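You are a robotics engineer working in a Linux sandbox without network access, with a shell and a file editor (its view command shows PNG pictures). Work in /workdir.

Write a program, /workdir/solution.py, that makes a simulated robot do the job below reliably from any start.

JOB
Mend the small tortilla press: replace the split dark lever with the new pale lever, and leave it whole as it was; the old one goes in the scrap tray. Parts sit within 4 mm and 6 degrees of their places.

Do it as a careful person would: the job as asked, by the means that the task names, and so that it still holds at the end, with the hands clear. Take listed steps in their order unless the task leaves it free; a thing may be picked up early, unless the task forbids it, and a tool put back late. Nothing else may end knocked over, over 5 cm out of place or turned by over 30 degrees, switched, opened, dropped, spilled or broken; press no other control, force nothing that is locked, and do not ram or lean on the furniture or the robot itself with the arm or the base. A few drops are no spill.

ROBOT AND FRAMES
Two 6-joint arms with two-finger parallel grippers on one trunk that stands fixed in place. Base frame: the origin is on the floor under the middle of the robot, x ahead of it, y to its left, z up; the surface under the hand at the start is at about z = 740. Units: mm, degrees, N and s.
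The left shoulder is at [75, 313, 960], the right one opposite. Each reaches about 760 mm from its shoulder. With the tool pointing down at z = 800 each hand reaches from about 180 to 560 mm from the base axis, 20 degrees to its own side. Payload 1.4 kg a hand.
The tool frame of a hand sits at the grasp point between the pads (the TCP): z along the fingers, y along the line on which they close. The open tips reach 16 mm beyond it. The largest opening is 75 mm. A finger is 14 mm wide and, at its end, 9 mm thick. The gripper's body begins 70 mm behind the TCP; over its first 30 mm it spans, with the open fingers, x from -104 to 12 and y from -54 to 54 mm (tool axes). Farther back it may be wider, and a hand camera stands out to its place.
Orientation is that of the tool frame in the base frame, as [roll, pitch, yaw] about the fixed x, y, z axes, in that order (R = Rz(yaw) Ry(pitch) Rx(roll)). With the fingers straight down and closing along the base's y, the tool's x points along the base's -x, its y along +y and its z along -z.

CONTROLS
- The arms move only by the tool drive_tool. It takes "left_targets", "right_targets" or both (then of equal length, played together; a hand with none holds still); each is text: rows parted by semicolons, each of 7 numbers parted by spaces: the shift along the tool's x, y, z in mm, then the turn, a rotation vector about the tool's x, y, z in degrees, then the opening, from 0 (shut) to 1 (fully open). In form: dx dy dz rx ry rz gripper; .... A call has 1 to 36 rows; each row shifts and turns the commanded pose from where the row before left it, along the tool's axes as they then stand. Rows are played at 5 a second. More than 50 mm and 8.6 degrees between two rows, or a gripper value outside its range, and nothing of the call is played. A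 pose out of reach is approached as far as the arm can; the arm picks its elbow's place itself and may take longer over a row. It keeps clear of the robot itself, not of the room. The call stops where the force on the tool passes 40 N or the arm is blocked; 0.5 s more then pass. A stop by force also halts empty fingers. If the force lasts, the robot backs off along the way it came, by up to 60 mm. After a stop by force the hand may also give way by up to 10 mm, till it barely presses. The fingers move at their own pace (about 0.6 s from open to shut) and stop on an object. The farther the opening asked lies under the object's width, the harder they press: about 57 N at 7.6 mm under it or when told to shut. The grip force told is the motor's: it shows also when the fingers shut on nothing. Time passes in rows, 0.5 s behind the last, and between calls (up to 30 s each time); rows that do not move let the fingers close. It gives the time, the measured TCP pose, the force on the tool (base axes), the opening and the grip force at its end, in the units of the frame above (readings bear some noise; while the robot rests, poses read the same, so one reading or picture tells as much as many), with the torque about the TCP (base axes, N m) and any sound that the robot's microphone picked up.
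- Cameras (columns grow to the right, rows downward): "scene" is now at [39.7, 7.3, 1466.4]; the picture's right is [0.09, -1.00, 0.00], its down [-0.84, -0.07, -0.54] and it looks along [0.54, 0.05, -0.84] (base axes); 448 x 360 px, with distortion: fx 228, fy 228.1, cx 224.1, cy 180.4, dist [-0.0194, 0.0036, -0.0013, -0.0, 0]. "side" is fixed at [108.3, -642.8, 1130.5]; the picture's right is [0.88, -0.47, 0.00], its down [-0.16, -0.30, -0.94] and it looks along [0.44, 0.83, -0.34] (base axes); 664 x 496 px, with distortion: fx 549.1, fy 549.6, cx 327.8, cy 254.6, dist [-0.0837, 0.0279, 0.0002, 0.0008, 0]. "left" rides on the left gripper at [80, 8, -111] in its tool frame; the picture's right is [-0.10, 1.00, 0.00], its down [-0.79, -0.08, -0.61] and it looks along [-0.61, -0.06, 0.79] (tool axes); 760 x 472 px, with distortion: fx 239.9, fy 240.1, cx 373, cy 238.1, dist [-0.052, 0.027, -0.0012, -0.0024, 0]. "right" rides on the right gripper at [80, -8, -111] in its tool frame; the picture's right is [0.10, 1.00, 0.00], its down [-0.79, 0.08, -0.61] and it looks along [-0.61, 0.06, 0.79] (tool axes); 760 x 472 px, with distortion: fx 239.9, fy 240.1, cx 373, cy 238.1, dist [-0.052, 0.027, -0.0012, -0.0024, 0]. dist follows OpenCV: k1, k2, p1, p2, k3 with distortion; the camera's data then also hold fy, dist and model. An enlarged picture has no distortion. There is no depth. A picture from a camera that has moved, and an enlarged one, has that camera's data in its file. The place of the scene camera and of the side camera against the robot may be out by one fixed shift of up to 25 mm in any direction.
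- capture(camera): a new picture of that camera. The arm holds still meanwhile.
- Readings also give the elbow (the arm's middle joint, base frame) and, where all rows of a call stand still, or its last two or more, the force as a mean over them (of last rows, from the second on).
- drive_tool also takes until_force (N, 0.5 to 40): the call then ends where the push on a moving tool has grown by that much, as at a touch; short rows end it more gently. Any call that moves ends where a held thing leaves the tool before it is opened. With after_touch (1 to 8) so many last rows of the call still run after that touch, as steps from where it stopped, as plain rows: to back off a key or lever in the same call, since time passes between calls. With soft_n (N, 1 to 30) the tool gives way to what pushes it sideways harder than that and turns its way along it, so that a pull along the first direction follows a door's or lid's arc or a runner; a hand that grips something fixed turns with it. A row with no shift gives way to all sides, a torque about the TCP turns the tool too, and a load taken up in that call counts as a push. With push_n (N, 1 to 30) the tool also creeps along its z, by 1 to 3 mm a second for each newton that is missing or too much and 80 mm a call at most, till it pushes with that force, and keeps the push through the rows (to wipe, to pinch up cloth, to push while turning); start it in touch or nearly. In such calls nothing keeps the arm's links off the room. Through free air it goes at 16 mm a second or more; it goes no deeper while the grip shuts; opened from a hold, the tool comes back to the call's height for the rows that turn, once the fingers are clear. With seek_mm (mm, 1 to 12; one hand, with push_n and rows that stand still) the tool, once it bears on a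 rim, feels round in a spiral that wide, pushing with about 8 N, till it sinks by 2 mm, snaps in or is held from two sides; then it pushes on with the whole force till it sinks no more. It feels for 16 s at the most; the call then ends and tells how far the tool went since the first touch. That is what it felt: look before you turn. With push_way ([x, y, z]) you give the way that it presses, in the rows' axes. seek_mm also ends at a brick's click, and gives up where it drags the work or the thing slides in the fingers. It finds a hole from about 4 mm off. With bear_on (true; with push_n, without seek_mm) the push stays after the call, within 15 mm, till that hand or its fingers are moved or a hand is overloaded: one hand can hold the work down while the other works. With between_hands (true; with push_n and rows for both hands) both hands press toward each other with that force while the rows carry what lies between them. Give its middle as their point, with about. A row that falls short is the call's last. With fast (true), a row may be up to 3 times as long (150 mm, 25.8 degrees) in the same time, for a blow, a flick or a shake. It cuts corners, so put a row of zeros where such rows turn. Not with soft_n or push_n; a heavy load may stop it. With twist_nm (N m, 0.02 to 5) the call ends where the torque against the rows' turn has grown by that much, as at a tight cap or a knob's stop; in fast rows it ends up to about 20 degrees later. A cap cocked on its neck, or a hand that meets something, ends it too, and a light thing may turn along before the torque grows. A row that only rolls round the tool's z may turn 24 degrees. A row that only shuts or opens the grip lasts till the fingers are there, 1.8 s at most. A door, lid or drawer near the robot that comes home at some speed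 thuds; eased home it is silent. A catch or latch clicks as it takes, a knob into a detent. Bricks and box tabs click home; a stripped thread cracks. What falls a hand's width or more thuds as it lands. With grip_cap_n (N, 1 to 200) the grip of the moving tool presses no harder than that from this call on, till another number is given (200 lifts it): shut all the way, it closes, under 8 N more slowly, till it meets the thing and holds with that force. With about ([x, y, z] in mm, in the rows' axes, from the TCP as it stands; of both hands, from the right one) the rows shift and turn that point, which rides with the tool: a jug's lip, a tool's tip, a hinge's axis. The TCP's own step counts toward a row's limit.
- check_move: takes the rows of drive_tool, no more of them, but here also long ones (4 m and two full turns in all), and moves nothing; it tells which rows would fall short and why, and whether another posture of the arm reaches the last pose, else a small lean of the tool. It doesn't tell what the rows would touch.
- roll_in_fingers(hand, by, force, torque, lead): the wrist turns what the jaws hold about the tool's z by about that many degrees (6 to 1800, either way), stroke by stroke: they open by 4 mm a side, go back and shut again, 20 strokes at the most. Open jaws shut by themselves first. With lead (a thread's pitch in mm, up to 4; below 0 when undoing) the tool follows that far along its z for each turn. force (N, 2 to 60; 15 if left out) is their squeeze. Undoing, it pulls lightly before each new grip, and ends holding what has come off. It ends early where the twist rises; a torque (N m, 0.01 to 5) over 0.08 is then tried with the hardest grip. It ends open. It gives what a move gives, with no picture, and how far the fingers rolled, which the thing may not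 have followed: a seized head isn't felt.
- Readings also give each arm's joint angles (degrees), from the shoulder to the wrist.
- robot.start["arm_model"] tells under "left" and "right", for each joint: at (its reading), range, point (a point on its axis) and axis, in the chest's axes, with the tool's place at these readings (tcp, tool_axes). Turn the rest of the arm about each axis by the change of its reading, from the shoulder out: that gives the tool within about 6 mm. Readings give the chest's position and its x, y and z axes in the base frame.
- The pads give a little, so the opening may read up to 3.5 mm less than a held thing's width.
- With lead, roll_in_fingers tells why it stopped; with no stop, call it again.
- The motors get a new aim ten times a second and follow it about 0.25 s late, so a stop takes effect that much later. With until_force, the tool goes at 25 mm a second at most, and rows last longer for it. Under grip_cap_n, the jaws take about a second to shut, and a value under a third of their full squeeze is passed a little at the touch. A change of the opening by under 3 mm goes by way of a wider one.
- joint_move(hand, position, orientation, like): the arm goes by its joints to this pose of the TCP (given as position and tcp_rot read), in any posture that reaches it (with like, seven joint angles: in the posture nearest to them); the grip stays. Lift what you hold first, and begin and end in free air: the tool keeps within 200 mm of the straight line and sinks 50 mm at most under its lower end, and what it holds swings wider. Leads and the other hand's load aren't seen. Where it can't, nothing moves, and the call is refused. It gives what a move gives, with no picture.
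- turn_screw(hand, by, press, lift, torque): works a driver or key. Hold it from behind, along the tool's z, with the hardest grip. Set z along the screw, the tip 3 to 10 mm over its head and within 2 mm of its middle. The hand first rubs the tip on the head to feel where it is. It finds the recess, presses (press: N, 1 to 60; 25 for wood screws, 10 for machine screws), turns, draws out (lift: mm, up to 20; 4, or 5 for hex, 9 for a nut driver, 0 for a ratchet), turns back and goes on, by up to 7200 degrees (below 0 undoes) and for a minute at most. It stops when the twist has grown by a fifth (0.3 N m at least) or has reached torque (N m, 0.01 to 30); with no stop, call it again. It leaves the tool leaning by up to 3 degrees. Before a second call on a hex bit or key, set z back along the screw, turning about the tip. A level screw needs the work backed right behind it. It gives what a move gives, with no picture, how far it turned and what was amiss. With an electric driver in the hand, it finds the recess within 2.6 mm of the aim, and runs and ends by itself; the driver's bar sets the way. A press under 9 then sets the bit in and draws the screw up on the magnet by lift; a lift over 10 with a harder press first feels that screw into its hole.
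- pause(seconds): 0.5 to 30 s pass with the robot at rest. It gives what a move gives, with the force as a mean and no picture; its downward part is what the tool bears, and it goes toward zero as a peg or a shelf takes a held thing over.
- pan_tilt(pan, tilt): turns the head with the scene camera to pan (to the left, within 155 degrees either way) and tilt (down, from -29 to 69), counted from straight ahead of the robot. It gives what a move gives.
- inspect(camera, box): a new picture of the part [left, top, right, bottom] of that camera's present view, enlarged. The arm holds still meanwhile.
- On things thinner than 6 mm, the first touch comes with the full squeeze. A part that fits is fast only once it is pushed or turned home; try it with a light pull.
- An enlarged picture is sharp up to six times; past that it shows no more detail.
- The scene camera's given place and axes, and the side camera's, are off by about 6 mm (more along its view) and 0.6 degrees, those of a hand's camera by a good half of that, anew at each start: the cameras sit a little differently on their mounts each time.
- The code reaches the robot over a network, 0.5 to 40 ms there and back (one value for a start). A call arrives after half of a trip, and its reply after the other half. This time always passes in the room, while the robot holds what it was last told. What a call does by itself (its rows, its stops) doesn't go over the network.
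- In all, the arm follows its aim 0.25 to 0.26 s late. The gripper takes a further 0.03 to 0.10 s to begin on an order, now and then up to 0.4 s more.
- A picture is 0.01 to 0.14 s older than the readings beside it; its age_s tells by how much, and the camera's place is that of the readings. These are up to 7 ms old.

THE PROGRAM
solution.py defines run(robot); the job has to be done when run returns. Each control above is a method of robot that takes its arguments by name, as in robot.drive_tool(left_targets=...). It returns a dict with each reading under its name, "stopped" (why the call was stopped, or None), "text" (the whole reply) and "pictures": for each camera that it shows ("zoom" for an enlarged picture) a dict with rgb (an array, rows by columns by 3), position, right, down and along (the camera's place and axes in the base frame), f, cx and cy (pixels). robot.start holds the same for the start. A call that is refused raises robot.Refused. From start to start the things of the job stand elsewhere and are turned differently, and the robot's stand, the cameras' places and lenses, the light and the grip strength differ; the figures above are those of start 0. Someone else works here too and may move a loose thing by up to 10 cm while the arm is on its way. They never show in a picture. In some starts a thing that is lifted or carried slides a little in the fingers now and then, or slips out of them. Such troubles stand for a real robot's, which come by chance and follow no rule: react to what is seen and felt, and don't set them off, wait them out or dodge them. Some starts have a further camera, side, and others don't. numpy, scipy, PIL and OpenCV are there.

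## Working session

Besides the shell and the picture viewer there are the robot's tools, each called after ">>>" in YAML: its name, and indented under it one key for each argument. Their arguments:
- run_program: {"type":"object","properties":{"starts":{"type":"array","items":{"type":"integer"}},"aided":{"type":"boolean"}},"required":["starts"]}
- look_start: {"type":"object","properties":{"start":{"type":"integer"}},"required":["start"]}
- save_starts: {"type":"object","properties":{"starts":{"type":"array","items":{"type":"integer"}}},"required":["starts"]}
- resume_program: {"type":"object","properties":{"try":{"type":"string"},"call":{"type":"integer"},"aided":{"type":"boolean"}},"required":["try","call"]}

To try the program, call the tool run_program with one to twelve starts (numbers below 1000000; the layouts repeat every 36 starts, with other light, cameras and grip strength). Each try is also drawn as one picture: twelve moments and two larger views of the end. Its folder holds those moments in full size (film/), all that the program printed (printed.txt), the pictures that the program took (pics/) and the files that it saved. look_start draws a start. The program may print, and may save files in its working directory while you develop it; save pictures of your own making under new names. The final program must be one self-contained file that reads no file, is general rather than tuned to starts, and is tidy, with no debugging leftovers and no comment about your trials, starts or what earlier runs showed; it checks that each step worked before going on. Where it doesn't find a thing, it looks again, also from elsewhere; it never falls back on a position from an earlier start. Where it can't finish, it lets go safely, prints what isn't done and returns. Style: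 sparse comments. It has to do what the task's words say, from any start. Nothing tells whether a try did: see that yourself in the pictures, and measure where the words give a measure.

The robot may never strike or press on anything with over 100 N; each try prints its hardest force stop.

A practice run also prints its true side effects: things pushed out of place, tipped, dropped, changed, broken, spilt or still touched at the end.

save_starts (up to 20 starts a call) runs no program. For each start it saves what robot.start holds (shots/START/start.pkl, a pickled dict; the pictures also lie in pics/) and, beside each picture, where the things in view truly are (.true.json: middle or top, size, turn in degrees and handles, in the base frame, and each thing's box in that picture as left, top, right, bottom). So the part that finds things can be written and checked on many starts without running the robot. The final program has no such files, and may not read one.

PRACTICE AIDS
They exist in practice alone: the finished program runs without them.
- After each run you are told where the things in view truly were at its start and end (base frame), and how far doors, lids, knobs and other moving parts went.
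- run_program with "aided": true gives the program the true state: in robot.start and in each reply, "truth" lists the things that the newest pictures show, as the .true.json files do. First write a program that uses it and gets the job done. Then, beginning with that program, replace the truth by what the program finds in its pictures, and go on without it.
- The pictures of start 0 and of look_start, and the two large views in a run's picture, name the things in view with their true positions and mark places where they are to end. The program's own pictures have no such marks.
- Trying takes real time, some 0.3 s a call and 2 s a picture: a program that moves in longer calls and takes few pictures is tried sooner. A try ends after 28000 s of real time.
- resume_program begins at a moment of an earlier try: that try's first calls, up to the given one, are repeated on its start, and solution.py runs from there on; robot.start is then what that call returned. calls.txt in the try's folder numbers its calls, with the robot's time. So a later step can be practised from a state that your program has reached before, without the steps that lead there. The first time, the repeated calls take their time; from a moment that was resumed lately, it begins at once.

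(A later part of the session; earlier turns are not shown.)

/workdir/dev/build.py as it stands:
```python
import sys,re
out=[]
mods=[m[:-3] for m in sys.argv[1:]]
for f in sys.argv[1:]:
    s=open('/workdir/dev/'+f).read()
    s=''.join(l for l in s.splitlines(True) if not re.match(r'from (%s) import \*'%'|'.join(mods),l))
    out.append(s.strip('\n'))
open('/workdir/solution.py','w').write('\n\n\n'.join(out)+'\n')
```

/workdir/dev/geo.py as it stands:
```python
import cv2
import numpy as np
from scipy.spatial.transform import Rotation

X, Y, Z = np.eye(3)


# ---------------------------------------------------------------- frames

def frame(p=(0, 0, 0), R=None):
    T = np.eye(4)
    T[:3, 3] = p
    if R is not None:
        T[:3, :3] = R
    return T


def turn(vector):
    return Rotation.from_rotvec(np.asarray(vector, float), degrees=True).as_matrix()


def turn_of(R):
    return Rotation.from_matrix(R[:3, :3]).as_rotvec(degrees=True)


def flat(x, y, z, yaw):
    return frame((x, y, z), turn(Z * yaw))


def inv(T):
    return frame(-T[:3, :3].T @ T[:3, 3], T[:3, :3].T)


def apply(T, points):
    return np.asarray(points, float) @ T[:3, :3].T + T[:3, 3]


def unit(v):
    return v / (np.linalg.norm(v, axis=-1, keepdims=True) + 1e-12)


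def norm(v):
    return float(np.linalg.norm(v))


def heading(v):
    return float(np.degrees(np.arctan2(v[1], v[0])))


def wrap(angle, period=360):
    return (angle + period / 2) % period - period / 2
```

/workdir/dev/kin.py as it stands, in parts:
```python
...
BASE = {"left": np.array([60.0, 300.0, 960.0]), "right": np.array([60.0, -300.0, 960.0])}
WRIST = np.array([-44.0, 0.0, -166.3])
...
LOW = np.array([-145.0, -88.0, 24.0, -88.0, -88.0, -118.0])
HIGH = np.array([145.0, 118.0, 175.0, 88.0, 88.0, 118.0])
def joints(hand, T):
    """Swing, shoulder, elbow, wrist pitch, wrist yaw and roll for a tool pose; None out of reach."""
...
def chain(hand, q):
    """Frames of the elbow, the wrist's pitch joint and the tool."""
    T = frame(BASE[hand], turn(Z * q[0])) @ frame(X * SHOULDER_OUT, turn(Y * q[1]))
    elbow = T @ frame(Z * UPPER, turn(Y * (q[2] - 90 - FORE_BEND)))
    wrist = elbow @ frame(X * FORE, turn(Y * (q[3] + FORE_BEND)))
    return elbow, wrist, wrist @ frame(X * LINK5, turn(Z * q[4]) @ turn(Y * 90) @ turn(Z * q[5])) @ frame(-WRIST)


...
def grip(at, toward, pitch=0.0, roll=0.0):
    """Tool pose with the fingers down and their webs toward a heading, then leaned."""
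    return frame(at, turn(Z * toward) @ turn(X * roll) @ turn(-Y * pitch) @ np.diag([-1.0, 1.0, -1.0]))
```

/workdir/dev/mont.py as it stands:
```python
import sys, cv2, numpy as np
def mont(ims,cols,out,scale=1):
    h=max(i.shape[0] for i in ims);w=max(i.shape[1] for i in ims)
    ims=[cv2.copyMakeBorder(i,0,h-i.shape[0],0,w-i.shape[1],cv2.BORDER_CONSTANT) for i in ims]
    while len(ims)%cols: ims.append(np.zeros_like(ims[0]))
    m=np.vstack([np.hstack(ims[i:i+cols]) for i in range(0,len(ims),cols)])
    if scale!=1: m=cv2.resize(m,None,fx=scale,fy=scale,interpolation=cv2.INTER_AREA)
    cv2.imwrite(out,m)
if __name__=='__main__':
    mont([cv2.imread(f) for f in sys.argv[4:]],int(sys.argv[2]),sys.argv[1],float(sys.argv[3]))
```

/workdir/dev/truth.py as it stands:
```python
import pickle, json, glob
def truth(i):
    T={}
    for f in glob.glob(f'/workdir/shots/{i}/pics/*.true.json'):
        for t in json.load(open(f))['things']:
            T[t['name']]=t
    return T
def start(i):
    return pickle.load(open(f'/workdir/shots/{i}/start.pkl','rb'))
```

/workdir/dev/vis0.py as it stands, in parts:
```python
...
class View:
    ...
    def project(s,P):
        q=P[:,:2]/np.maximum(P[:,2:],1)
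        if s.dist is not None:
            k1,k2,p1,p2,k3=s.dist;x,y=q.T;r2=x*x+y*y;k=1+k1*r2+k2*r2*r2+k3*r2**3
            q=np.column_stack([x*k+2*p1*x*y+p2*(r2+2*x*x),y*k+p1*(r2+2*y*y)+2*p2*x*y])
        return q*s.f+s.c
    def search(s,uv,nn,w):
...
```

View /tmp/a.png

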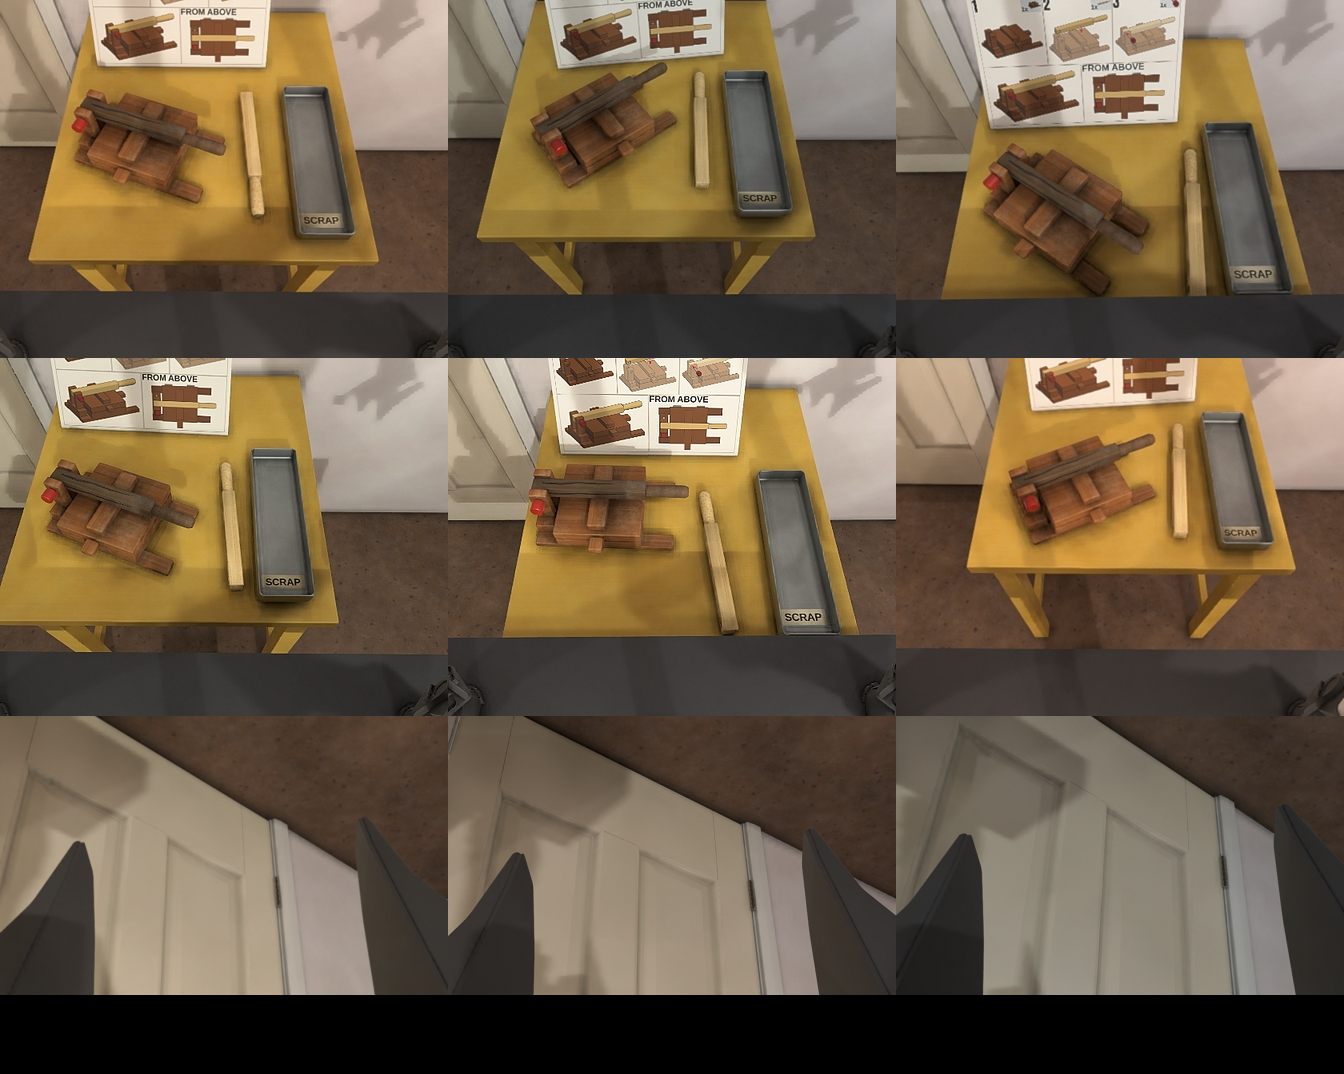

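```bash
cd /workdir/dev; cat > fing.py <<'E'
from vis0 import *
from truth import *
from mont import mont
import pickle
np.set_printoptions(precision=2,suppress=True,linewidth=200)
def mount(h):
    s=1 if h=='left' else -1
    R=np.column_stack([[-.098*s,.995,0],[-.787,-.078*s,-.612],[-.609,-.0595*s,.791]]);U,_,V=np.linalg.svd(R)
    return frame((80.5,7.8*s,-110.3),U@V)
V=[]
for i in range(36):
    s=start(i)
    for h in ('left','right'):
        v=View(s['pictures'][h]);Tt=frame(s[h+'_position'],Rotation.from_euler('xyz',s[h+'_tcp_rot'],degrees=True).as_matrix())
        V.append([v,h,inv(Tt)@v.T,s[h+'_gripper_width'],np.zeros(6)])
for h in ('left','right'): print(h,np.mean([v[2][:3,3] for v in V if v[1]==h],0),np.mean([v[2][:3,:3] for v in V if v[1]==h],0).T.round(4).tolist(),np.std([v[2][:3,3] for v in V if v[1]==h],0))
v,h,M,w,_=V[0]
def back(uv,ax,val):
    d=M[:3,:3]@[*cv2.undistortPoints(np.array([[uv]],float),np.array([[v.f[0],0,v.c[0]],[0,v.f[1],v.c[1]],[0,0,1]]),v.dist)[0,0],1]
    return M[:3,3]+d*(val-M[ax,3])/d[ax]
for uv in [(315,214),(319,225),(319,260),(318,300)]:print(back(uv,1,-37.5))
for uv in [(436,204),(433,215),(438,255),(445,290)]:print(back(uv,1,37.5))
for uv in [(311,216),(291,239),(260,275),(223,316),(440,206),(470,240),(510,272),(545,318)]:print(back(uv,0,7))
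ims=[]
for h in ('left','right'):
    m=np.median([v[0].rgb for v in V if v[1]==h],0).astype(np.uint8)
    ims.append(cv2.resize(m[180:400,170:570,::-1],None,fx=2.4,fy=2.4,interpolation=cv2.INTER_CUBIC))
mont(ims,2,'/tmp/a.png')
E
python3 fing.py
```

```text
left [  80.61    7.83 -110.06] [[-0.0977, 0.9952, -0.0002], [-0.7869, -0.0774, -0.6122], [-0.6093, -0.0596, 0.7907]] [0.45 0.47 0.21]
right [  80.58   -7.74 -110.86] [[0.0973, 0.9953, -0.0001], [-0.7869, 0.0768, -0.6123], [-0.6094, 0.0597, 0.7906]] [0.7  0.62 0.4 ]
[  3.89 -37.5   19.29]
[ -5.69 -37.5   20.85]
[-19.77 -37.5    2.03]
[-32.87 -37.5  -19.19]
[ 5.93 37.5  15.43]
[-5.71 37.5  21.5 ]
[-22.24  37.5    1.16]
[-29.79  37.5  -20.46]
[  7.   -37.78  12.13]
[  7.   -44.18  -9.54]
[  7.   -51.64 -35.08]
[  7.   -58.57 -56.21]
[ 7.   38.84 11.01]
[  7.    45.8  -21.76]
[  7.    54.95 -43.64]
[  7.    57.11 -64.98]
```

View /tmp/a.png

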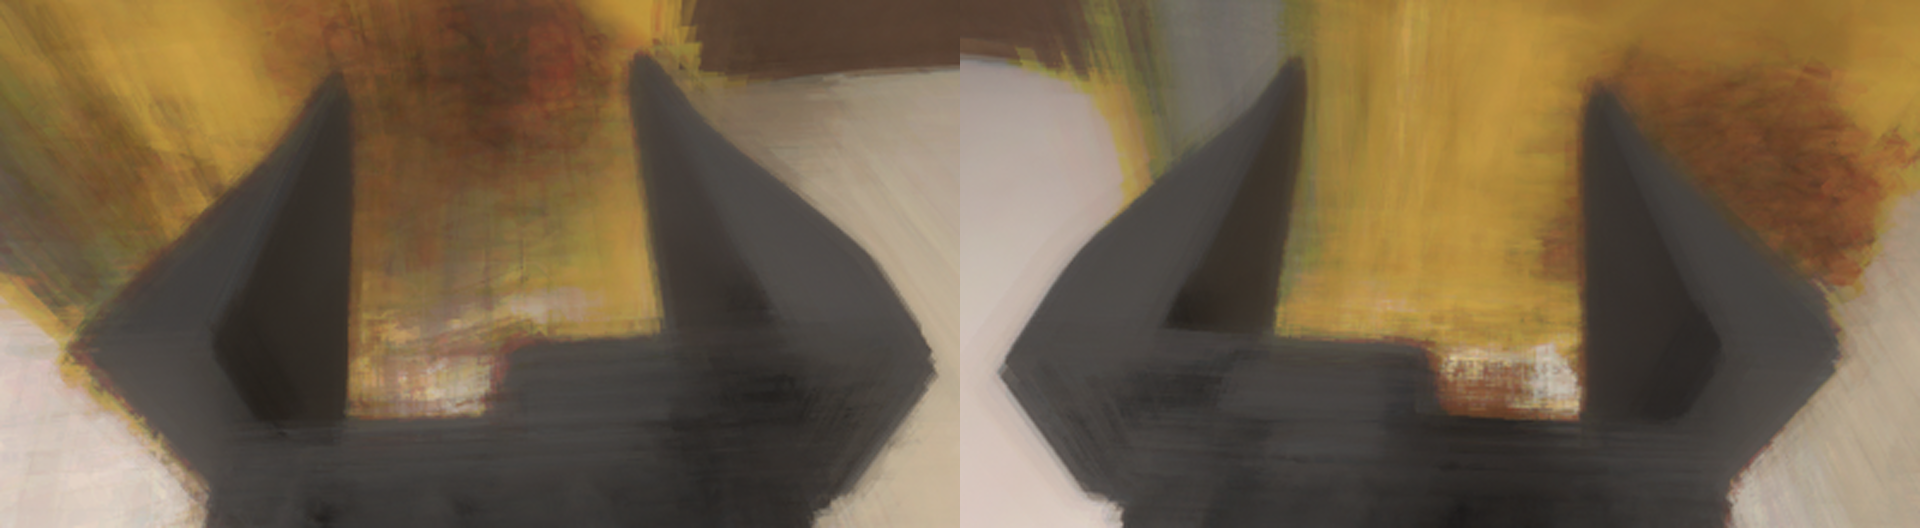

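```bash
cd /workdir/dev; cat > fing2.py <<'E'
exec(open('fing.py').read().split("for h in ('left','right'): print")[0])
# outline for one finger: (x, y outward from the pad, z); free coordinate index
P=np.array([[-30,0,-18],[-21,0,0],[-13,0,10],[-5,0,16],[5,0,16],[5,2,15],[6,4,4],[7,7,-8],[7,10,-20],[7,13,-30]],float)
free=[(0,0),(1,0),(2,0),(3,0),(4,0),(5,1),(6,1),(7,1),(8,1),(9,1)]
def pts(P,w):
    a=[];t=[]
    for s in (-1,1):
        Q=(P+[0,w/2,0])*[1,s,1]
        for i in range(len(Q)-1):
            for u in (.2,.5,.8): a.append(Q[i]*(1-u)+Q[i+1]*u);t.append(unit(Q[i+1]-Q[i]))
    return np.array(a),np.array(t)
for w in (10,8,8,6,6,5,4,4,3,3,3,3):
    n=len(free);H=np.zeros((n+3*len(V),)*2);g=np.zeros(len(H));rs=[]
    for j,(v,h,M,wd,x) in enumerate(V):
        pr=lambda p,x=x:v.project(apply(inv(frame(x[:3])@M),p))
        p,t=pts(P,wd);uv=pr(p);d=unit(pr(p+t*.3)-uv);nn=d[:,::-1]*[1,-1]
        dd,st=v.search(uv,nn,w);J=np.zeros((len(p),len(H)))
        for k,(a,b) in enumerate(free):
            Q=P.copy();Q[a,b]+=.01;J[:,k]=((pr(pts(Q,wd)[0])-uv)*nn).sum(1)/.01
        for k in range(3):J[:,n+3*j+k]=((pr(p,x+np.eye(6)[k]*.01)-uv)*nn).sum(1)/.01
        W=np.clip(st/.1,0,1)/(1+(dd/(w*.4))**2)**2;rs.append(dd)
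        H+=J.T@(J*W[:,None]);g+=J.T@(W*dd)
        for k in range(3):H[n+3*j+k,n+3*j+k]+=.03;g[n+3*j+k]-=.03*x[k]
    s=np.linalg.solve(H+np.eye(len(H))*.02,g)
    for k,(a,b) in enumerate(free):P[a,b]+=s[k]
    for j in range(len(V)):V[j][4][:3]+=s[n+3*j:n+3*j+3]
print(P.round(1).tolist());rs=np.array(rs);print(np.median(rs,0).round(1),np.median(abs(rs)))
for h in ('left','right'):
    x=np.array([v[4][:3] for v in V if v[1]==h]);m=np.array([v[2][:3,3] for v in V if v[1]==h]);print(h,x.mean(0),x.std(0),abs(x).max(0),(x+m).std(0))
E
python3 fing2.py
```

```text
[[-29.7, 0.0, -18.0], [-18.5, 0.0, 0.0], [-10.3, 0.0, 10.0], [-4.4, 0.0, 16.0], [8.2, 0.0, 16.0], [5.0, 3.8, 15.0], [6.0, 4.9, 4.0], [7.0, 6.0, -8.0], [7.0, 10.3, -20.0], [7.0, 14.8, -30.0]]
[ 0.1  0.   0.1 -0.1 -0.  -0.   0.  -0.  -0.  -0.1 -0.1  0.1 -0.1 -0.2 -0.2 -0.1 -0.   0.   0.  -0.1 -0.2  0.2  0.3 -0.  -0.   0.1  0.1 -0.   0.  -0.1 -0.   0.  -0.1 -0.   0.   0.   0.1  0.  -0.2
 -0.2 -0.  -0.1 -0.1 -0.1 -0.1  0.   0.1  0.2 -0.1 -0.2  0.1  0.3  0.1  0. ] 0.23545906692743301
left [-0.58  0.17  1.11] [2.55 2.1  3.55] [6.46 5.52 8.38] [2.55 2.01 3.51]
right [ 0.31 -0.21  1.45] [2.49 1.76 4.43] [ 5.27  3.83 10.32] [2.46 1.86 4.27]
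```

```bash
cd /workdir/dev; cat > shapes.py <<'E'
from geo import *


# ---------------------------------------------------------------- shapes
# An edge sample is a row: point, tangent, the normals of its two faces, rounding radius.

def spaced(a, b, step):
    n = max(3, int((b - a) / step))
    return a + (b - a) * (np.arange(n) + 0.5) / n


class Box:
    def __init__(self, x, y, z, rounding=3.4):
        self.lo, self.hi = np.array([x, y, z], float).T
        self.rounding = rounding

    def edges(self, step):
        lo, hi, axes, rows = self.lo + self.rounding, self.hi - self.rounding, np.eye(3), []
        for a, b, c in ((0, 1, 2), (1, 2, 0), (2, 0, 1)):
            for sb, at_b in ((-1, lo[b]), (1, hi[b])):
                for sc, at_c in ((-1, lo[c]), (1, hi[c])):
                    rows += [[*(s * axes[a] + at_b * axes[b] + at_c * axes[c]), *axes[a], *sb * axes[b],
                              *sc * axes[c], self.rounding] for s in spaced(lo[a], hi[a], step)]
        return rows

    def hides(self, eye, points):
        d, inset = points - eye + 1e-7, 0.3 * self.rounding
        t0, t1 = (self.lo + inset - eye) / d, (self.hi - inset - eye) / d
        near, far = np.minimum(t0, t1).max(1), np.maximum(t0, t1).min(1)
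        return (near < far) & (near < 1) & (far > 0)


class Rod:
    def __init__(self, axis, span, radius, rounding):
        self.axis, self.span, self.radius, self.rounding = axis, span, radius, rounding

    def edges(self, step):
        t, u, w = np.roll(np.eye(3), -self.axis, axis=0)
        a, b = self.span[0] + self.rounding, self.span[1] - self.rounding
        rows = [[*s * t, *t, *n1, *n2, self.radius]
                for s in spaced(a, b, step) for n1, n2 in ((u, w), (w, -u), (-u, -w), (-w, u))]
        for angle in spaced(0, 2 * np.pi, 0.6 * step / self.radius):
            radial = np.cos(angle) * u + np.sin(angle) * w
            rows += [[*(s * t + radial * (self.radius - self.rounding)), *np.cross(t, radial), *radial, *side * t,
                      self.rounding] for s, side in ((a, -1), (b, 1))]
        return rows

    def hides(self, eye, points):
        d, across = points - eye + 1e-7, [i for i in range(3) if i != self.axis]
        a, b = (d[:, across] ** 2).sum(1), d[:, across] @ eye[across]
        root = np.sqrt(np.maximum(b * b - a * (eye[across] @ eye[across] - (self.radius - 0.3) ** 2), 0))
        t0, t1 = ((s - eye[self.axis]) / d[:, self.axis] for s in (self.span[0] + 0.5, self.span[1] - 0.5))
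        near, far = np.maximum((-b - root) / a, np.minimum(t0, t1)), np.minimum((root - b) / a, np.maximum(t0, t1))
        return (near < far) & (near < 1) & (far > 0)


class Body:
    def __init__(self, shapes, step):
        self.shapes = shapes
        parts = [np.array(s.edges(step)) for s in shapes]
        self.edges = np.vstack(parts)
        self.owner = np.concatenate([np.full(len(p), i) for i, p in enumerate(parts)])
        self.middle = (self.edges[:, :3].min(0) + self.edges[:, :3].max(0)) / 2

    def hides(self, eye, points):
        return np.any([s.hides(eye, points) for s in self.shapes], axis=0)

    def outline(self, eye):
        """Points, tangents and outward normals of the contours seen from eye."""
        p, t, n1, n2, r = np.split(self.edges, [3, 6, 9, 12], axis=1)
        keep = ((p - eye) * n1).sum(1) * ((p - eye) * n2).sum(1) < 0
        p, t, out, r, owner = p[keep], t[keep], (n1 + n2)[keep], r[keep], self.owner[keep]
        n = unit(np.cross(t, p - eye))
        n *= np.sign((n * out).sum(1, keepdims=True))
        p = p + r * n
        seen = ~np.any([s.hides(eye, p + 0.5 * n) & (owner != i) for i, s in enumerate(self.shapes)], axis=0)
        return p[seen], t[seen], n[seen]


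# Press, lever and pin share one frame when assembled: the origin is the pivot,
# x runs to the lever's handle, y is the way the pin goes in, z is up.
PIVOT_HEIGHT = 98.0
PRESS = Body([Box((-22, 262), (-82, -50), (-98, -84)), Box((-22, 262), (50, 82), (-98, -84)),
              Box((27, 197), (-85, 85), (-84, -58.5)), Box((27, 197), (-85, 85), (-56.5, -32)),
              Box((94, 130), (-74, 74), (-33, -14)), Box((98.5, 125.5), (-114.5, -80), (-50.6, -35.8)),
              Box((-20, 20), (-65, 65), (-84, -58)),
              Box((-17, 17), (-33, -15), (-60, 17.7)), Box((-17, 17), (15, 33), (-60, 17.7))], 4)
LEVER = Body([Box((-16, 205), (-14, 14), (-14, 14), 3.1), Rod(0, (196, 287), 11.8, 5.5)], 4)
PIN = Body([Rod(1, (-57.5, -33.5), 12, 3.2), Rod(1, (-36, 40), 4.5, 2.5)], 2)
E
cat > vision.py <<'E'
from shapes import *


# ---------------------------------------------------------------- pictures

FINGER_OUTLINE = np.array([[-29.7, 0, -18], [-18.5, 0, 0], [-10.3, 0, 10], [-4.4, 0, 16], [8.2, 0, 16],
                           [5, 3.8, 15], [6, 4.9, 4], [7, 6, -8], [7, 10.3, -20], [7, 14.8, -30]])
FINGER_HULL = np.vstack([FINGER_OUTLINE, [[-60, 0, -50], [8, 22, -45], [8, 23, -68], [8, 0, -68]]])
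PALM_HULL = np.array([[x, y, z] for x, z in ((-30, -50), (8, -70), (5, -110), (-15, -170)) for y in (-50, 50)])


def camera_pose(picture):
    u, _, v = np.linalg.svd(np.column_stack([picture["right"], picture["down"], picture["along"]]))
    return frame(picture["position"], u @ v)


class View:
    def __init__(self, picture, pose):
        self.rgb, self.pose, self.dist = picture["rgb"], pose, picture.get("dist")
        self.focus = np.array([picture["f"], picture.get("fy", picture["f"])])
        self.centre = np.array([picture["cx"], picture["cy"]])
        self.size = np.array(self.rgb.shape[1::-1])
        log = np.log(cv2.GaussianBlur(self.rgb.astype(np.float32), (0, 0), 0.8) + 12)
        self.tones = np.dstack([log[..., 0] - log[..., 1], 0.7 * (log[..., 1] - log[..., 2]), 0.35 * log.mean(2)])
        self.hidden = np.zeros(self.rgb.shape[:2], np.uint8)

    def project(self, points):
        local = apply(inv(self.pose), points)
        q = local[..., :2] / np.maximum(local[..., 2:], 1)
        if self.dist is not None:
            k1, k2, p1, p2, _ = self.dist
            x, y = q[..., 0], q[..., 1]
            r2 = x * x + y * y
            k = 1 + k1 * r2 + k2 * r2 * r2
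            q = np.stack([x * k + 2 * p1 * x * y + p2 * (r2 + 2 * x * x),
                          y * k + 2 * p2 * x * y + p1 * (r2 + 2 * y * y)], -1)
        return q * self.focus + self.centre

    def scale(self, point):
        return self.focus[0] / max(apply(inv(self.pose), point)[2], 30)

    def sample(self, image, pixels):
        at = pixels.reshape(len(pixels), -1, 2).astype(np.float32)
        got = cv2.remap(image, at, None, cv2.INTER_LINEAR, borderMode=cv2.BORDER_REPLICATE)
        return got.reshape(pixels.shape[:-1] + image.shape[2:])

    def shows(self, pixels):
        return ((pixels > 3) & (pixels < self.size - 4)).all(-1) & (self.sample(self.hidden, pixels) == 0)

    def hide_gripper(self, tool, width):
        margin = int(self.focus[0] * 0.025) + 1
        for hull in [(FINGER_HULL + Y * width / 2) * [1, side, 1] for side in (-1, 1)] + [PALM_HULL]:
            corners = cv2.convexHull(self.project(apply(tool, hull)).astype(np.int32))
            cv2.fillConvexPoly(self.hidden, corners, 255)
            cv2.polylines(self.hidden, [corners], True, 255, margin)

    def across(self, points, tangents):
        pixels = self.project(points)
        return pixels, unit(self.project(points + 0.3 * tangents) - pixels)[:, ::-1] * [1, -1]

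    def edge_near(self, pixels, normals, reach):
        """Offset along each normal to the clearest edge close by, and that edge's contrast."""
        k = np.arange(-reach - 1, reach + 2)
        line = pixels[:, None] + k[None, :, None] * normals[:, None]
        side = (normals[:, ::-1] * [1, -1])[:, None]
        profile = sum(self.sample(self.tones, line + s * side) for s in (-1.5, 0, 1.5)) / 3
        slope, k = np.linalg.norm(profile[:, 2:] - profile[:, :-2], axis=2), k[1:-1]
        peak = (slope[:, 1:-1] >= slope[:, 2:]) & (slope[:, 1:-1] >= slope[:, :-2])
        merit = slope[:, 1:-1] * peak * np.exp(-0.8 * (k[1:-1] / reach) ** 2)
        rows, best = np.arange(len(pixels)), merit.argmax(1) + 1
        before, top, after = (slope[rows, best + i] for i in (-1, 0, 1))
        fine = np.clip(0.5 * (before - after) / (before - 2 * top + after - 1e-9), -1, 1)
        return k[best] + fine, top * (merit.max(1) > 0)

    def contour(self, body, T, others=()):
        eye = self.pose[:3, 3]
        p, t, n = body.outline(apply(inv(T), eye))
        p, t, n = apply(T, p), t @ T[:3, :3].T, n @ T[:3, :3].T
        keep = self.shows(self.project(p)) if len(p) else np.zeros(0, bool)
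        for other, at in others:
            keep &= ~other.hides(apply(inv(at), eye), apply(inv(at), p + 0.5 * n))
        return p[keep], t[keep], n[keep]


def nudge(T, centre, x):
    return T @ frame(centre + x[:3], turn(x[3:])) @ frame(-centre)


def solve_step(J, offsets, contrast, reach, prior, so_far):
    step = np.zeros(J.shape[1])
    for _ in range(5):
        weight = np.clip(contrast / 0.08, 0, 1) / (1 + ((offsets - J @ step) / (0.3 * reach)) ** 2) ** 2
        step = np.linalg.solve(J.T @ (J * weight[:, None]) + np.diag(prior + 0.02 * reach),
                               J.T @ (weight * offsets) - prior * so_far)
    return step


def refine(view, body, T, doubt, others=(), reaches=(6, 4, 2.5, 1.5, 1, 1), centre=None):
    """Fits a body's contours to the picture's edges. doubt: mm and degrees along the body's axes.

    Gives the pose and the share of its contour that lies on edges."""
    centre = body.middle if centre is None else np.asarray(centre, float)
    prior, x, share = 12 / np.maximum(doubt, 1e-3) ** 2, np.zeros(6), 0.0
    scale = view.scale(apply(T, centre))
    for reach in reaches:
        now, reach = nudge(T, centre, x), int(np.clip(round(reach * scale), 3, 40))
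        p, t, _ = view.contour(body, now, others)
        if len(p) < 12:
            return T, 0.0
        pixels, normals = view.across(p, t)
        offsets, contrast = view.edge_near(pixels, normals, reach)
        local = apply(inv(now), p)
        J = np.column_stack([((view.project(apply(nudge(T, centre, x + d), local)) - pixels) * normals).sum(1) / 0.01
                             for d in np.eye(6) * 0.01])
        step = solve_step(J, offsets, contrast, reach, prior, x)
        x += step
        share = np.mean(np.clip(contrast / 0.05, 0, 1) * np.exp(-((offsets - J @ step) / (1 + 0.3 * scale)) ** 2))
    return nudge(T, centre, x), float(share)


def sweep(view, body, T, offsets, others=(), count=4):
    """The few poses among T moved by offsets whose contours cross the most edges."""
    p, t, _ = view.contour(body, T, others)
    if len(p) < 12:
        return [T]
    skip = 1 + len(p) // 200
    p, t = p[::skip], t[::skip]
    _, normals = view.across(p, t)
    blur = max(1.0, 1.2 * view.scale(apply(T, body.middle)))
    soft = cv2.GaussianBlur(view.tones, (0, 0), blur)
    R = Rotation.from_rotvec(offsets[:, 3:], degrees=True).as_matrix()
    moved = (apply(inv(T), p) - body.middle) @ R.transpose(0, 2, 1) + body.middle + offsets[:, None, :3]
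    pixels = view.project(apply(T, moved))
    step = view.sample(soft, pixels + blur * normals) - view.sample(soft, pixels - blur * normals)
    score = np.minimum(np.linalg.norm(step, axis=2), 0.12).mean(1)
    found = []
    for _ in range(count):
        best = score.argmax()
        found.append(nudge(T, body.middle, offsets[best]))
        score[np.linalg.norm(moved - moved[best], axis=2).mean(1) < 6] = -1
    return found


def grid(*spans):
    """All offsets with x, y, z, roll, pitch, yaw each within (limit, step), or 0."""
    axes = [np.arange(-(s[0] // s[1]), s[0] // s[1] + 1) * s[1] if s else [0.0] for s in spans]
    return np.stack(np.meshgrid(*axes), -1).reshape(-1, 6).astype(float)


def locate(view, body, T, offsets, doubt, others=(), count=4):
    return max((refine(view, body, start, doubt, others) for start in sweep(view, body, T, offsets, others, count)),
               key=lambda fit: fit[1])


def mount_error(picture, mount, width):
    """How far a hand camera sits from its nominal mount, from the outline of the fingers it sees."""
    view = View(picture, mount)
    corners = [(FINGER_OUTLINE + Y * width / 2) * [1, side, 1] for side in (-1, 1)]
    p = np.vstack([c[:-1] + u * np.diff(c, axis=0) for c in corners for u in (0.15, 0.4, 0.6, 0.85)])
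    t = np.vstack([unit(np.diff(c, axis=0)) for c in corners for _ in range(4)])
    scale, fits = view.scale(np.zeros(3)), []
    for x in grid((4, 4), (3, 3), (5, 5), 0, 0, 0)[:, :3]:
        for reach in (4, 3, 2, 1.2, 0.8, 0.8):
            reach = max(3, round(reach * scale))
            pixels, normals = view.across(p - x, t)
            offsets, contrast = view.edge_near(pixels, normals, reach)
            J = np.column_stack([((view.project(p - x - d) - pixels) * normals).sum(1) / 0.01 for d in np.eye(3) * 0.01])
            x = x + solve_step(J, offsets, contrast, reach, np.full(3, 0.02), x)
        fits.append((x, np.mean(np.clip(contrast / 0.05, 0, 1) * np.exp(-(offsets / (0.6 + 0.2 * scale)) ** 2))))
    return max(fits, key=lambda fit: fit[1])
E
cat > arm.py <<'E'
from kin import *
from vision import *


# ---------------------------------------------------------------- arms

OPEN = 75.0
JOINT_LEVER = np.array([7.0, 7.5, 5.0, 4.2, 3.0, 1.2])  # mm at the fingers for one degree


class Trouble(Exception):
    pass


class Arm:
    """Poses are true ones, in the room. twist and shift carry the readings over to them."""

    def __init__(self, robot, hand):
        self.robot, self.hand = robot, hand
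        self.note(robot.start)
        self.aim, self.opening = self.read.copy(), OPEN
        self.twist, self.shift = np.zeros(3), np.zeros(3)
        self.lens = robot.start["pictures"][hand]
        self.mount = inv(self.read) @ camera_pose(self.lens)
        self.drag = np.ones((2, 6))
        self.last_way = np.zeros(6)

    def note(self, reply):
        self.read = frame(reply[self.hand + "_position"],
                          Rotation.from_euler("xyz", reply[self.hand + "_tcp_rot"], degrees=True).as_matrix())
        self.width = reply[self.hand + "_gripper_width"]

    def wrist_error(self):
        return frame(WRIST, turn(self.twist)) @ frame(-WRIST)

    @property
    def pose(self):
        return frame(self.shift) @ self.read @ self.wrist_error()

    def reading_for(self, T):
        return frame(-self.shift) @ T @ inv(self.wrist_error())

    def learn_pose(self, T):
        self.twist = turn_of(self.read[:3, :3].T @ T[:3, :3])
        self.shift = self.shift + T[:3, 3] - self.pose[:3, 3]

    def joints_for(self, T):
        q = joints(self.hand, self.reading_for(T))
        if q is None:
            raise Trouble(f"the {self.hand} hand can't reach {np.round(T[:3, 3])}")
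        return q

    def leeway(self, T):
        return leeway(self.hand, self.reading_for(T))

    def friction(self, q, way):
        """How far each joint's aim must lead for it to move that way."""
        reach = norm(apply(chain(self.hand, q)[2], WRIST)[:2] - BASE[self.hand][:2])
        usual = np.array([0.42, max(0.5, 0.0036 * reach - 0.1), 1.08, 1.25, 1.0, 0.8])
        return way * usual * np.where(way > 0, self.drag[0], self.drag[1])

    def send(self, aims, hold=0, **options):
        rows = []
        for q in aims:
            T = chain(self.hand, np.clip(q, LOW - [0, 0, 8, 0, 0, 0] + 0.3, HIGH - 0.3))[2]
            whole = inv(self.aim) @ T
            parts = int(max(norm(whole[:3, 3]) / 45, norm(turn_of(whole)) / 8)) + 1
            for left in range(parts, 0, -1):
                step = inv(self.aim) @ T
                row = np.round(np.r_[step[:3, 3], turn_of(step)] / left, 3)
                rows.append(row)
                self.aim = self.aim @ frame(row[:3], turn(row[3:]))
        rows += [np.zeros(6)] * hold
        for i in range(0, len(rows), 36):
            text = ";".join(" ".join(f"{v:.3f}" for v in (*row, self.opening / OPEN)) for row in rows[i:i + 36])
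            reply = self.robot.drive_tool(**{self.hand + "_targets": text}, **options)
            self.note(reply)
            self.reply = reply
            if reply["stopped"] or any("out of reach" in key for key in reply):
                self.aim = self.read.copy()
                return False
        return True

    def follow(self, path, hold=1, **options):
        """Runs through joint positions with each aim leading by its joint's friction."""
        path = np.array(path)
        start = anchor = joints(self.hand, self.read)
        way, aims = np.zeros(6), []
        for i, q in enumerate(path):
            ahead = path[min(i + 2, len(path) - 1)] - anchor
            moving = np.abs(ahead) * JOINT_LEVER > 0.35
            way = np.where(moving, np.sign(ahead), way)
            anchor = np.where(moving, q, anchor)
            aims.append(q + self.friction(q, way))
        if not self.send(aims, hold, **options):
            return False
        got = joints(self.hand, self.read)
        lead = self.friction(path[-1], way)
        for j in np.flatnonzero(way):
            gain = (path[-1, j] - got[j]) / lead[j]
            if abs(got[j] - start[j]) < 0.06:
                gain = max(gain, 0.2)
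            side = int(way[j] < 0)
            self.drag[side, j] = np.clip(self.drag[side, j] * (1 + 0.6 * np.clip(gain, -0.4, 0.4)), 0.3, 2.2)
        return True

    def line(self, T, step=12.0, start=None):
        start = self.pose if start is None else start
        shift, spin = T[:3, 3] - start[:3, 3], turn_of(inv(start) @ T)
        n = int(max(norm(shift), 4 * norm(spin)) / step) + 1
        return [self.joints_for(frame(start[:3, 3] + shift * s, start[:3, :3] @ turn(spin * s)))
                for s in np.arange(1, n + 1) / n]

    def glide(self, T, step=12.0, **options):
        return self.follow(self.line(T, step), **options)

    def swing(self, T, step=4.0):
        start, end = joints(self.hand, self.read), self.joints_for(T)
        n = int(np.abs((end - start) * [1.3, 1.3, 1, 1, 1, 0.7]).max() / step) + 1
        return self.follow([start + (end - start) * s for s in np.arange(1, n + 1) / n], hold=2)

    def miss(self, T):
        D = inv(self.pose) @ T
        return max(norm(D[:3, 3]), 1.5 * norm(turn_of(D)))

    def settle(self, T, within=0.8, tries=6):
        for _ in range(tries):
            if self.miss(T) < within:
                break
            self.glide(T, 4.0)
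        self.relax()
        return self.miss(T)

    def relax(self):
        self.send([joints(self.hand, self.read)])

    def fingers(self, opening, **options):
        self.opening = opening
        self.send([], hold=3, **options)

    def look(self, points=None, margin=12.0):
        """A picture from the hand, enlarged onto the given points."""
        camera = self.pose @ self.mount
        if points is None:
            picture = self.robot.capture(camera=self.hand)["pictures"][self.hand]
        else:
            picture = enlarged(self.robot, self.hand, View(self.lens, camera), points, margin)
        view = View(picture, camera)
        view.hide_gripper(self.pose, self.width)
        return view


def enlarged(robot, camera, plain, points, margin):
    pixels = np.clip(plain.project(points), 0, plain.size)
    pad = margin * plain.scale(np.mean(points, 0))
    lo, hi = pixels.min(0) - pad, pixels.max(0) + pad
    half = plain.size / 2 * np.clip(((hi - lo) / plain.size).max(), 1 / 6, 0.95)
    middle = np.clip((lo + hi) / 2, half, plain.size - half)
    box = [int(round(v)) for v in (*(middle - half), *(middle + half))]
    return robot.inspect(camera=camera, box=box)["pictures"]["zoom"]
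E
cat > dbg.py <<'E'
from arm import *
import pickle
np.set_printoptions(precision=2, suppress=True, linewidth=200)
_N=[0]
def dump(view,name,*bodies):
    im=view.rgb[:,:,::-1].copy()
    im[view.hidden>0]=im[view.hidden>0]*0.7+np.array([60,0,0])
    cols=[(0,255,0),(255,255,0),(255,0,255),(0,255,255)]
    for k,(b,T) in enumerate(bodies):
        p=view.contour(b,T,[o for j,o in enumerate(bodies) if j!=k])[0]
        for u in view.project(p): cv2.circle(im,tuple(np.round(u*8).astype(int)),6,cols[k%4],-1,cv2.LINE_AA,3)
    _N[0]+=1
    cv2.imwrite('d%02d_%s.png'%(_N[0],name),im)
    pickle.dump((dict(rgb=view.rgb,f=view.focus[0],fy=view.focus[1],cx=view.centre[0],cy=view.centre[1],dist=view.dist),view.pose,np.packbits(view.hidden>0),[T for b,T in bodies]),open('d%02d_%s.pkl'%(_N[0],name),'wb'))
def six(T): return np.r_[T[:3,3],turn_of(T)]
def true_pose(r,name,dx=-135.5):
    t=[t for t in r['truth'] if t['name']==name][0]
    return flat(*t['centre'],t['yaw'])@frame(X*dx)
E
cat > e2.py <<'E'
def run(robot):
    L,R=Arm(robot,'left'),Arm(robot,'right')
    P=true_pose(robot.start,'split dark lever')
    R.swing(grip((250,-480,980),-43,20))
    L.swing(grip((300,330,950),0,30))
    def side():
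        v=View(robot.start['pictures']['side'],camera_pose(robot.start['pictures']['side']))
        enlarged(robot,'side',v,apply(P,[[0,-125,0],[0,45,0],[0,0,40]]),10)
    pic=robot.inspect(camera='left',box=[260,160,490,302])['pictures']['zoom']
    x,q=mount_error(pic,L.mount,L.width);print('mount',x,q);L.mount=frame(x)@L.mount
    st={'pin':np.eye(4)}
    def see(name,first=False):
        v=L.look(apply(P,[[-30,-115,-98],[210,-85,-98],[-30,40,20],[130,40,20],[0,-120,0]]),25 if first else 8)
        oth=[(LEVER,P),(PIN,P@st['pin'])]
        if first: T,q=locate(v,PRESS,P,grid((36,3),(36,3),0,0,0,(6,3)),[20,20,20,5,5,5],oth,6)
        else: T,q=refine(v,PRESS,P,[10,10,10,3,3,3],oth)
        T,q=refine(v,PRESS,T,[10,10,10,3,3,3],[(LEVER,T),(PIN,T@st['pin'])],(3,2,1.5,1,1))
        A,qa=locate(v,PIN,T@st['pin'],grid(0,(12,1.5),(3,1.5),0,0,0),[1,5,2,5,0,3],[(PRESS,T),(LEVER,T)],2)
        B,qb=refine(v,LEVER,T,[3,2,1,0,2,2],[(PRESS,T),(PIN,A)])
        dump(v,name,(PRESS,T),(PIN,A),(LEVER,B))
        st['pin']=inv(T)@A
        L.learn_pose(P@inv(T)@L.pose)
        print(name,'q %.2f %.2f %.2f'%(q,qa,qb),'twist',L.twist,'shift',L.shift,'tcp',(inv(P)@L.pose)[:3,3],'w',L.width,'\n    pin',six(st['pin']),'knob',apply(st['pin'],[0,-45.5,0]),'lever',six(inv(T)@B),'F',L.reply['left_ft_force'])
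    G=lambda y,z=0:P@grip((0,y,z),90,30)
    L.swing(G(-70,70));see('a',True)
    L.glide(G(-60,40));print(L.miss(G(-60,40)),L.settle(G(-60,40)));see('b')
    L.glide(G(-54,0),6);print(L.miss(G(-54,0)),L.settle(G(-54,0)));see('c')
    print(L.settle(G(-54,0)));side()
    L.fingers(0,grip_cap_n=25);see('d')
    T0=L.pose
    for d in (15,35,55):
        L.glide(frame(-P[:3,1]*d)@T0,2.5);st['pin']=frame(-Y*d);see('e%d'%d)
    side();L.relax()
    L.fingers(40);see('f');side()
    L.fingers(75);robot.pause(seconds=30);see('g');side()
    L.glide(G(-110,50),6);see('h')
    robot.pause(seconds=30);robot.pause(seconds=30);see('i');side()
    print(L.drag)
E
python3 build.py geo.py kin.py shapes.py vision.py arm.py dbg.py e2.py
```

```text
(no output)
```

>>> run_program:
  starts: [0]
  aided: true

```text
start 0: the program ran to its end; ended at 136 s after 38 calls; force stops 0; side effects: none; picture: runs/006_start0/film.png
truly, at the start (base frame, mm): small tortilla press middle [483.0, 148.0, 798.0], turned -110.0 degrees; new pale lever middle [479.0, -69.0, 754.0], turned -178.0 degrees; red-knobbed pivot pin middle [517.0, 264.0, 838.0], turned -111.0 degrees; split dark lever middle [477.0, 134.0, 838.0], turned -110.0 degrees; mend tray top [462.0, -200.0, 744.0], turned -90.0 degrees; scrap tray middle [462.0, -200.0, 757.0], turned -90.0 degrees; small tortilla press lid middle [484.0, 157.0, 797.0], turned to -0.0 degrees (shut 0.0, open 105.0)
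truly, at the end (base frame, mm): small tortilla press middle [455.0, 164.0, 798.0], turned -104.0 degrees; new pale lever middle [479.0, -69.0, 754.0], turned -178.0 degrees; red-knobbed pivot pin middle [476.0, 282.0, 838.0], turned -104.0 degrees; split dark lever middle [452.0, 149.0, 838.0], turned -103.0 degrees; mend tray top [462.0, -200.0, 744.0], turned -90.0 degrees; small tortilla press lid middle [455.0, 172.0, 797.0], turned to -0.0 degrees (shut 0.0, open 105.0); scrap tray middle [462.0, -200.0, 757.0], turned -90.0 degrees
truly, parts that move: small tortilla press lid turns from 0 (shut) to 105 (open) degrees: -0 at the start, -0 to -0 on the way, -0 at the end
 1.16 -2.5  -2.16  0.    0.02] knob [ -0.14 -44.31  -0.79] lever [ 0.08  0.66 -0.48 -0.   -0.27 -0.12] F [-3.2, -0.7, 1.4]
0.8727997185818164 0.8880004001508136
c q 0.76 0.86 0.76 twist [-0.31  0.06 -4.84] shift [-2.79  2.95  1.07] tcp [  0.53 -54.03  -0.53] w 74.9 
    pin [-0.05 -2.34 -1.89 -3.62  0.    0.21] knob [  0.12 -47.75   0.98] lever [ 0.06  0.65  0.11 -0.    0.01 -0.09] F [0.9, -0.8, 0.5]
0.828104961475646
d q 0.76 0.91 0.76 twist [-0.37  0.   -4.85] shift [-2.97  2.78  1.04] tcp [ -0.1  -54.12  -0.63] w 29.9 
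    pin [-0.14 -5.52 -1.52 -5.12 -0.    0.07] knob [ -0.08 -50.83   2.54] lever [ 0.    0.5  -0.01 -0.    0.01 -0.05] F [0.9, 0.5, 0.9]
e15 q 0.76 0.83 0.74 twist [-0.05  0.07 -4.56] shift [-0.9   1.74  0.35] tcp [ -0.31 -53.75  -1.51] w 29.9 
    pin [-0.1  -4.58  0.81 -1.43 -0.    0.18] knob [  0.04 -50.06   1.95] lever [ 0.03  0.75 -0.2  -0.   -0.07 -0.15] F [12.3, -2.1, -3.3]
e35 q 0.35 0.68 0.30 twist [-0.34 -1.8  -5.08] shift [-9.31  4.02 -2.33] tcp [  0.17 -85.82  -2.24] w 30.1 
    pin [ -0.09 -35.85   1.13   0.25  -0.     1.55] knob [  1.14 -81.34   0.93] lever [ 0.68  1.58 -0.08 -0.    0.11 -0.95] F [12.6, -2.4, -5.8]
e55 q 0.32 0.68 0.28 twist [-0.6  -3.03 -5.12] shift [-15.72   3.75  -3.06] tcp [   0.69 -104.26   -0.92] w 30.0 
    pin [  0.11 -44.74  -3.03  -0.23  -0.     2.79] knob [  2.32 -90.19  -2.85] lever [ 0.32  0.91  2.49 -0.    1.11 -0.51] F [10.6, -3.1, -7.0]
f q 0.32 0.79 0.23 twist [ 0.39 -2.69 -4.64] shift [-10.43   4.37  -5.36] tcp [  1.66 -99.93  -4.05] w 40.4 
    pin [  0.19 -48.51  -3.46  -1.49  -0.03   3.08] knob [  2.64 -93.93  -2.28] lever [ 0.27  0.82  2.09  0.    0.97 -0.47] F [-1.4, -0.4, -0.1]
g q 0.36 0.85 0.18 twist [ 1.22 -2.07 -3.1 ] shift [-2.82  4.08 -4.16] tcp [  0.44 -94.51  -3.45] w 75.2 
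    pin [ -0.06 -42.59  -4.96  -3.35  -0.08   3.43] knob [  2.65 -87.93  -2.31] lever [-0.28 -0.25 -0.44  0.   -0.12  0.05] F [-0.5, -0.3, 0.4]
h q 0.33 0.74 0.28 twist [ 1.27 -2.87 -2.76] shift [-4.93  3.84 -6.25] tcp [   1.38 -115.36   50.08] w 75.2 
    pin [ -0.26 -38.53  -5.94  -5.16  -0.11   4.24] knob [  3.09 -83.72  -1.85] lever [-1.57 -0.57 -3.33 -0.   -1.44  0.21] F [0.0, -1.5, -4.3]
i q 0.22 0.38 0.20 twist [ 2.79 -3.68 -3.07] shift [-6.42 14.05 -8.08] tcp [  -3.   -118.04   48.99] w 75.2 
    pin [  0.74 -52.47  -7.95  -3.45   0.02   5.53] knob [  5.13 -97.68  -5.22] lever [ 0.28  0.74  0.73 -0.    0.31 -0.31] F [0.0, -1.5, -4.3]
[[1.15 0.94 0.73 1.26 0.95 1.74]
 [1.1  1.51 1.36 0.74 0.42 1.24]]
```

```bash
cd /workdir/runs/006_start0; head -6 printed.txt; python3 ../../dev/mont.py /tmp/a.png 3 0.8 d03_c.png d04_d.png d06_e35.png $(ls pics/*zoom.png | python3 -c "
import sys,cv2
print(' '.join([f.strip() for f in sys.stdin if cv2.imread(f.strip()).shape[1]==664][:3]))")
```

```text
mount [ 3.31  0.79 -6.44] 0.8320195821333375
a q 0.78 0.92 0.81 twist [-0.33  0.01 -5.15] shift [-3.2   4.87  1.25] tcp [ -0.73 -76.02  70.21] w 74.9 
    pin [-0.13  0.98 -1.48 -0.84 -0.   -0.03] knob [ -0.16 -44.52  -0.82] lever [ 0.17  1.09 -0.52 -0.   -0.31 -0.26] F [-8.2, -0.5, -1.7]
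2.1219885653047585 0.4518383258250496
b q 0.78 0.93 0.78 twist [-0.15  0.1  -4.87] shift [-2.65  3.31  1.03] tcp [  1.73 -59.32  39.78] w 74.9 
    pin [-0.16  1.16 -2.5  -2.16  0.    0.02] knob [ -0.14 -44.31  -0.79] lever [ 0.08  0.66 -0.48 -0.   -0.27 -0.12] F [-3.2, -0.7, 1.4]
```

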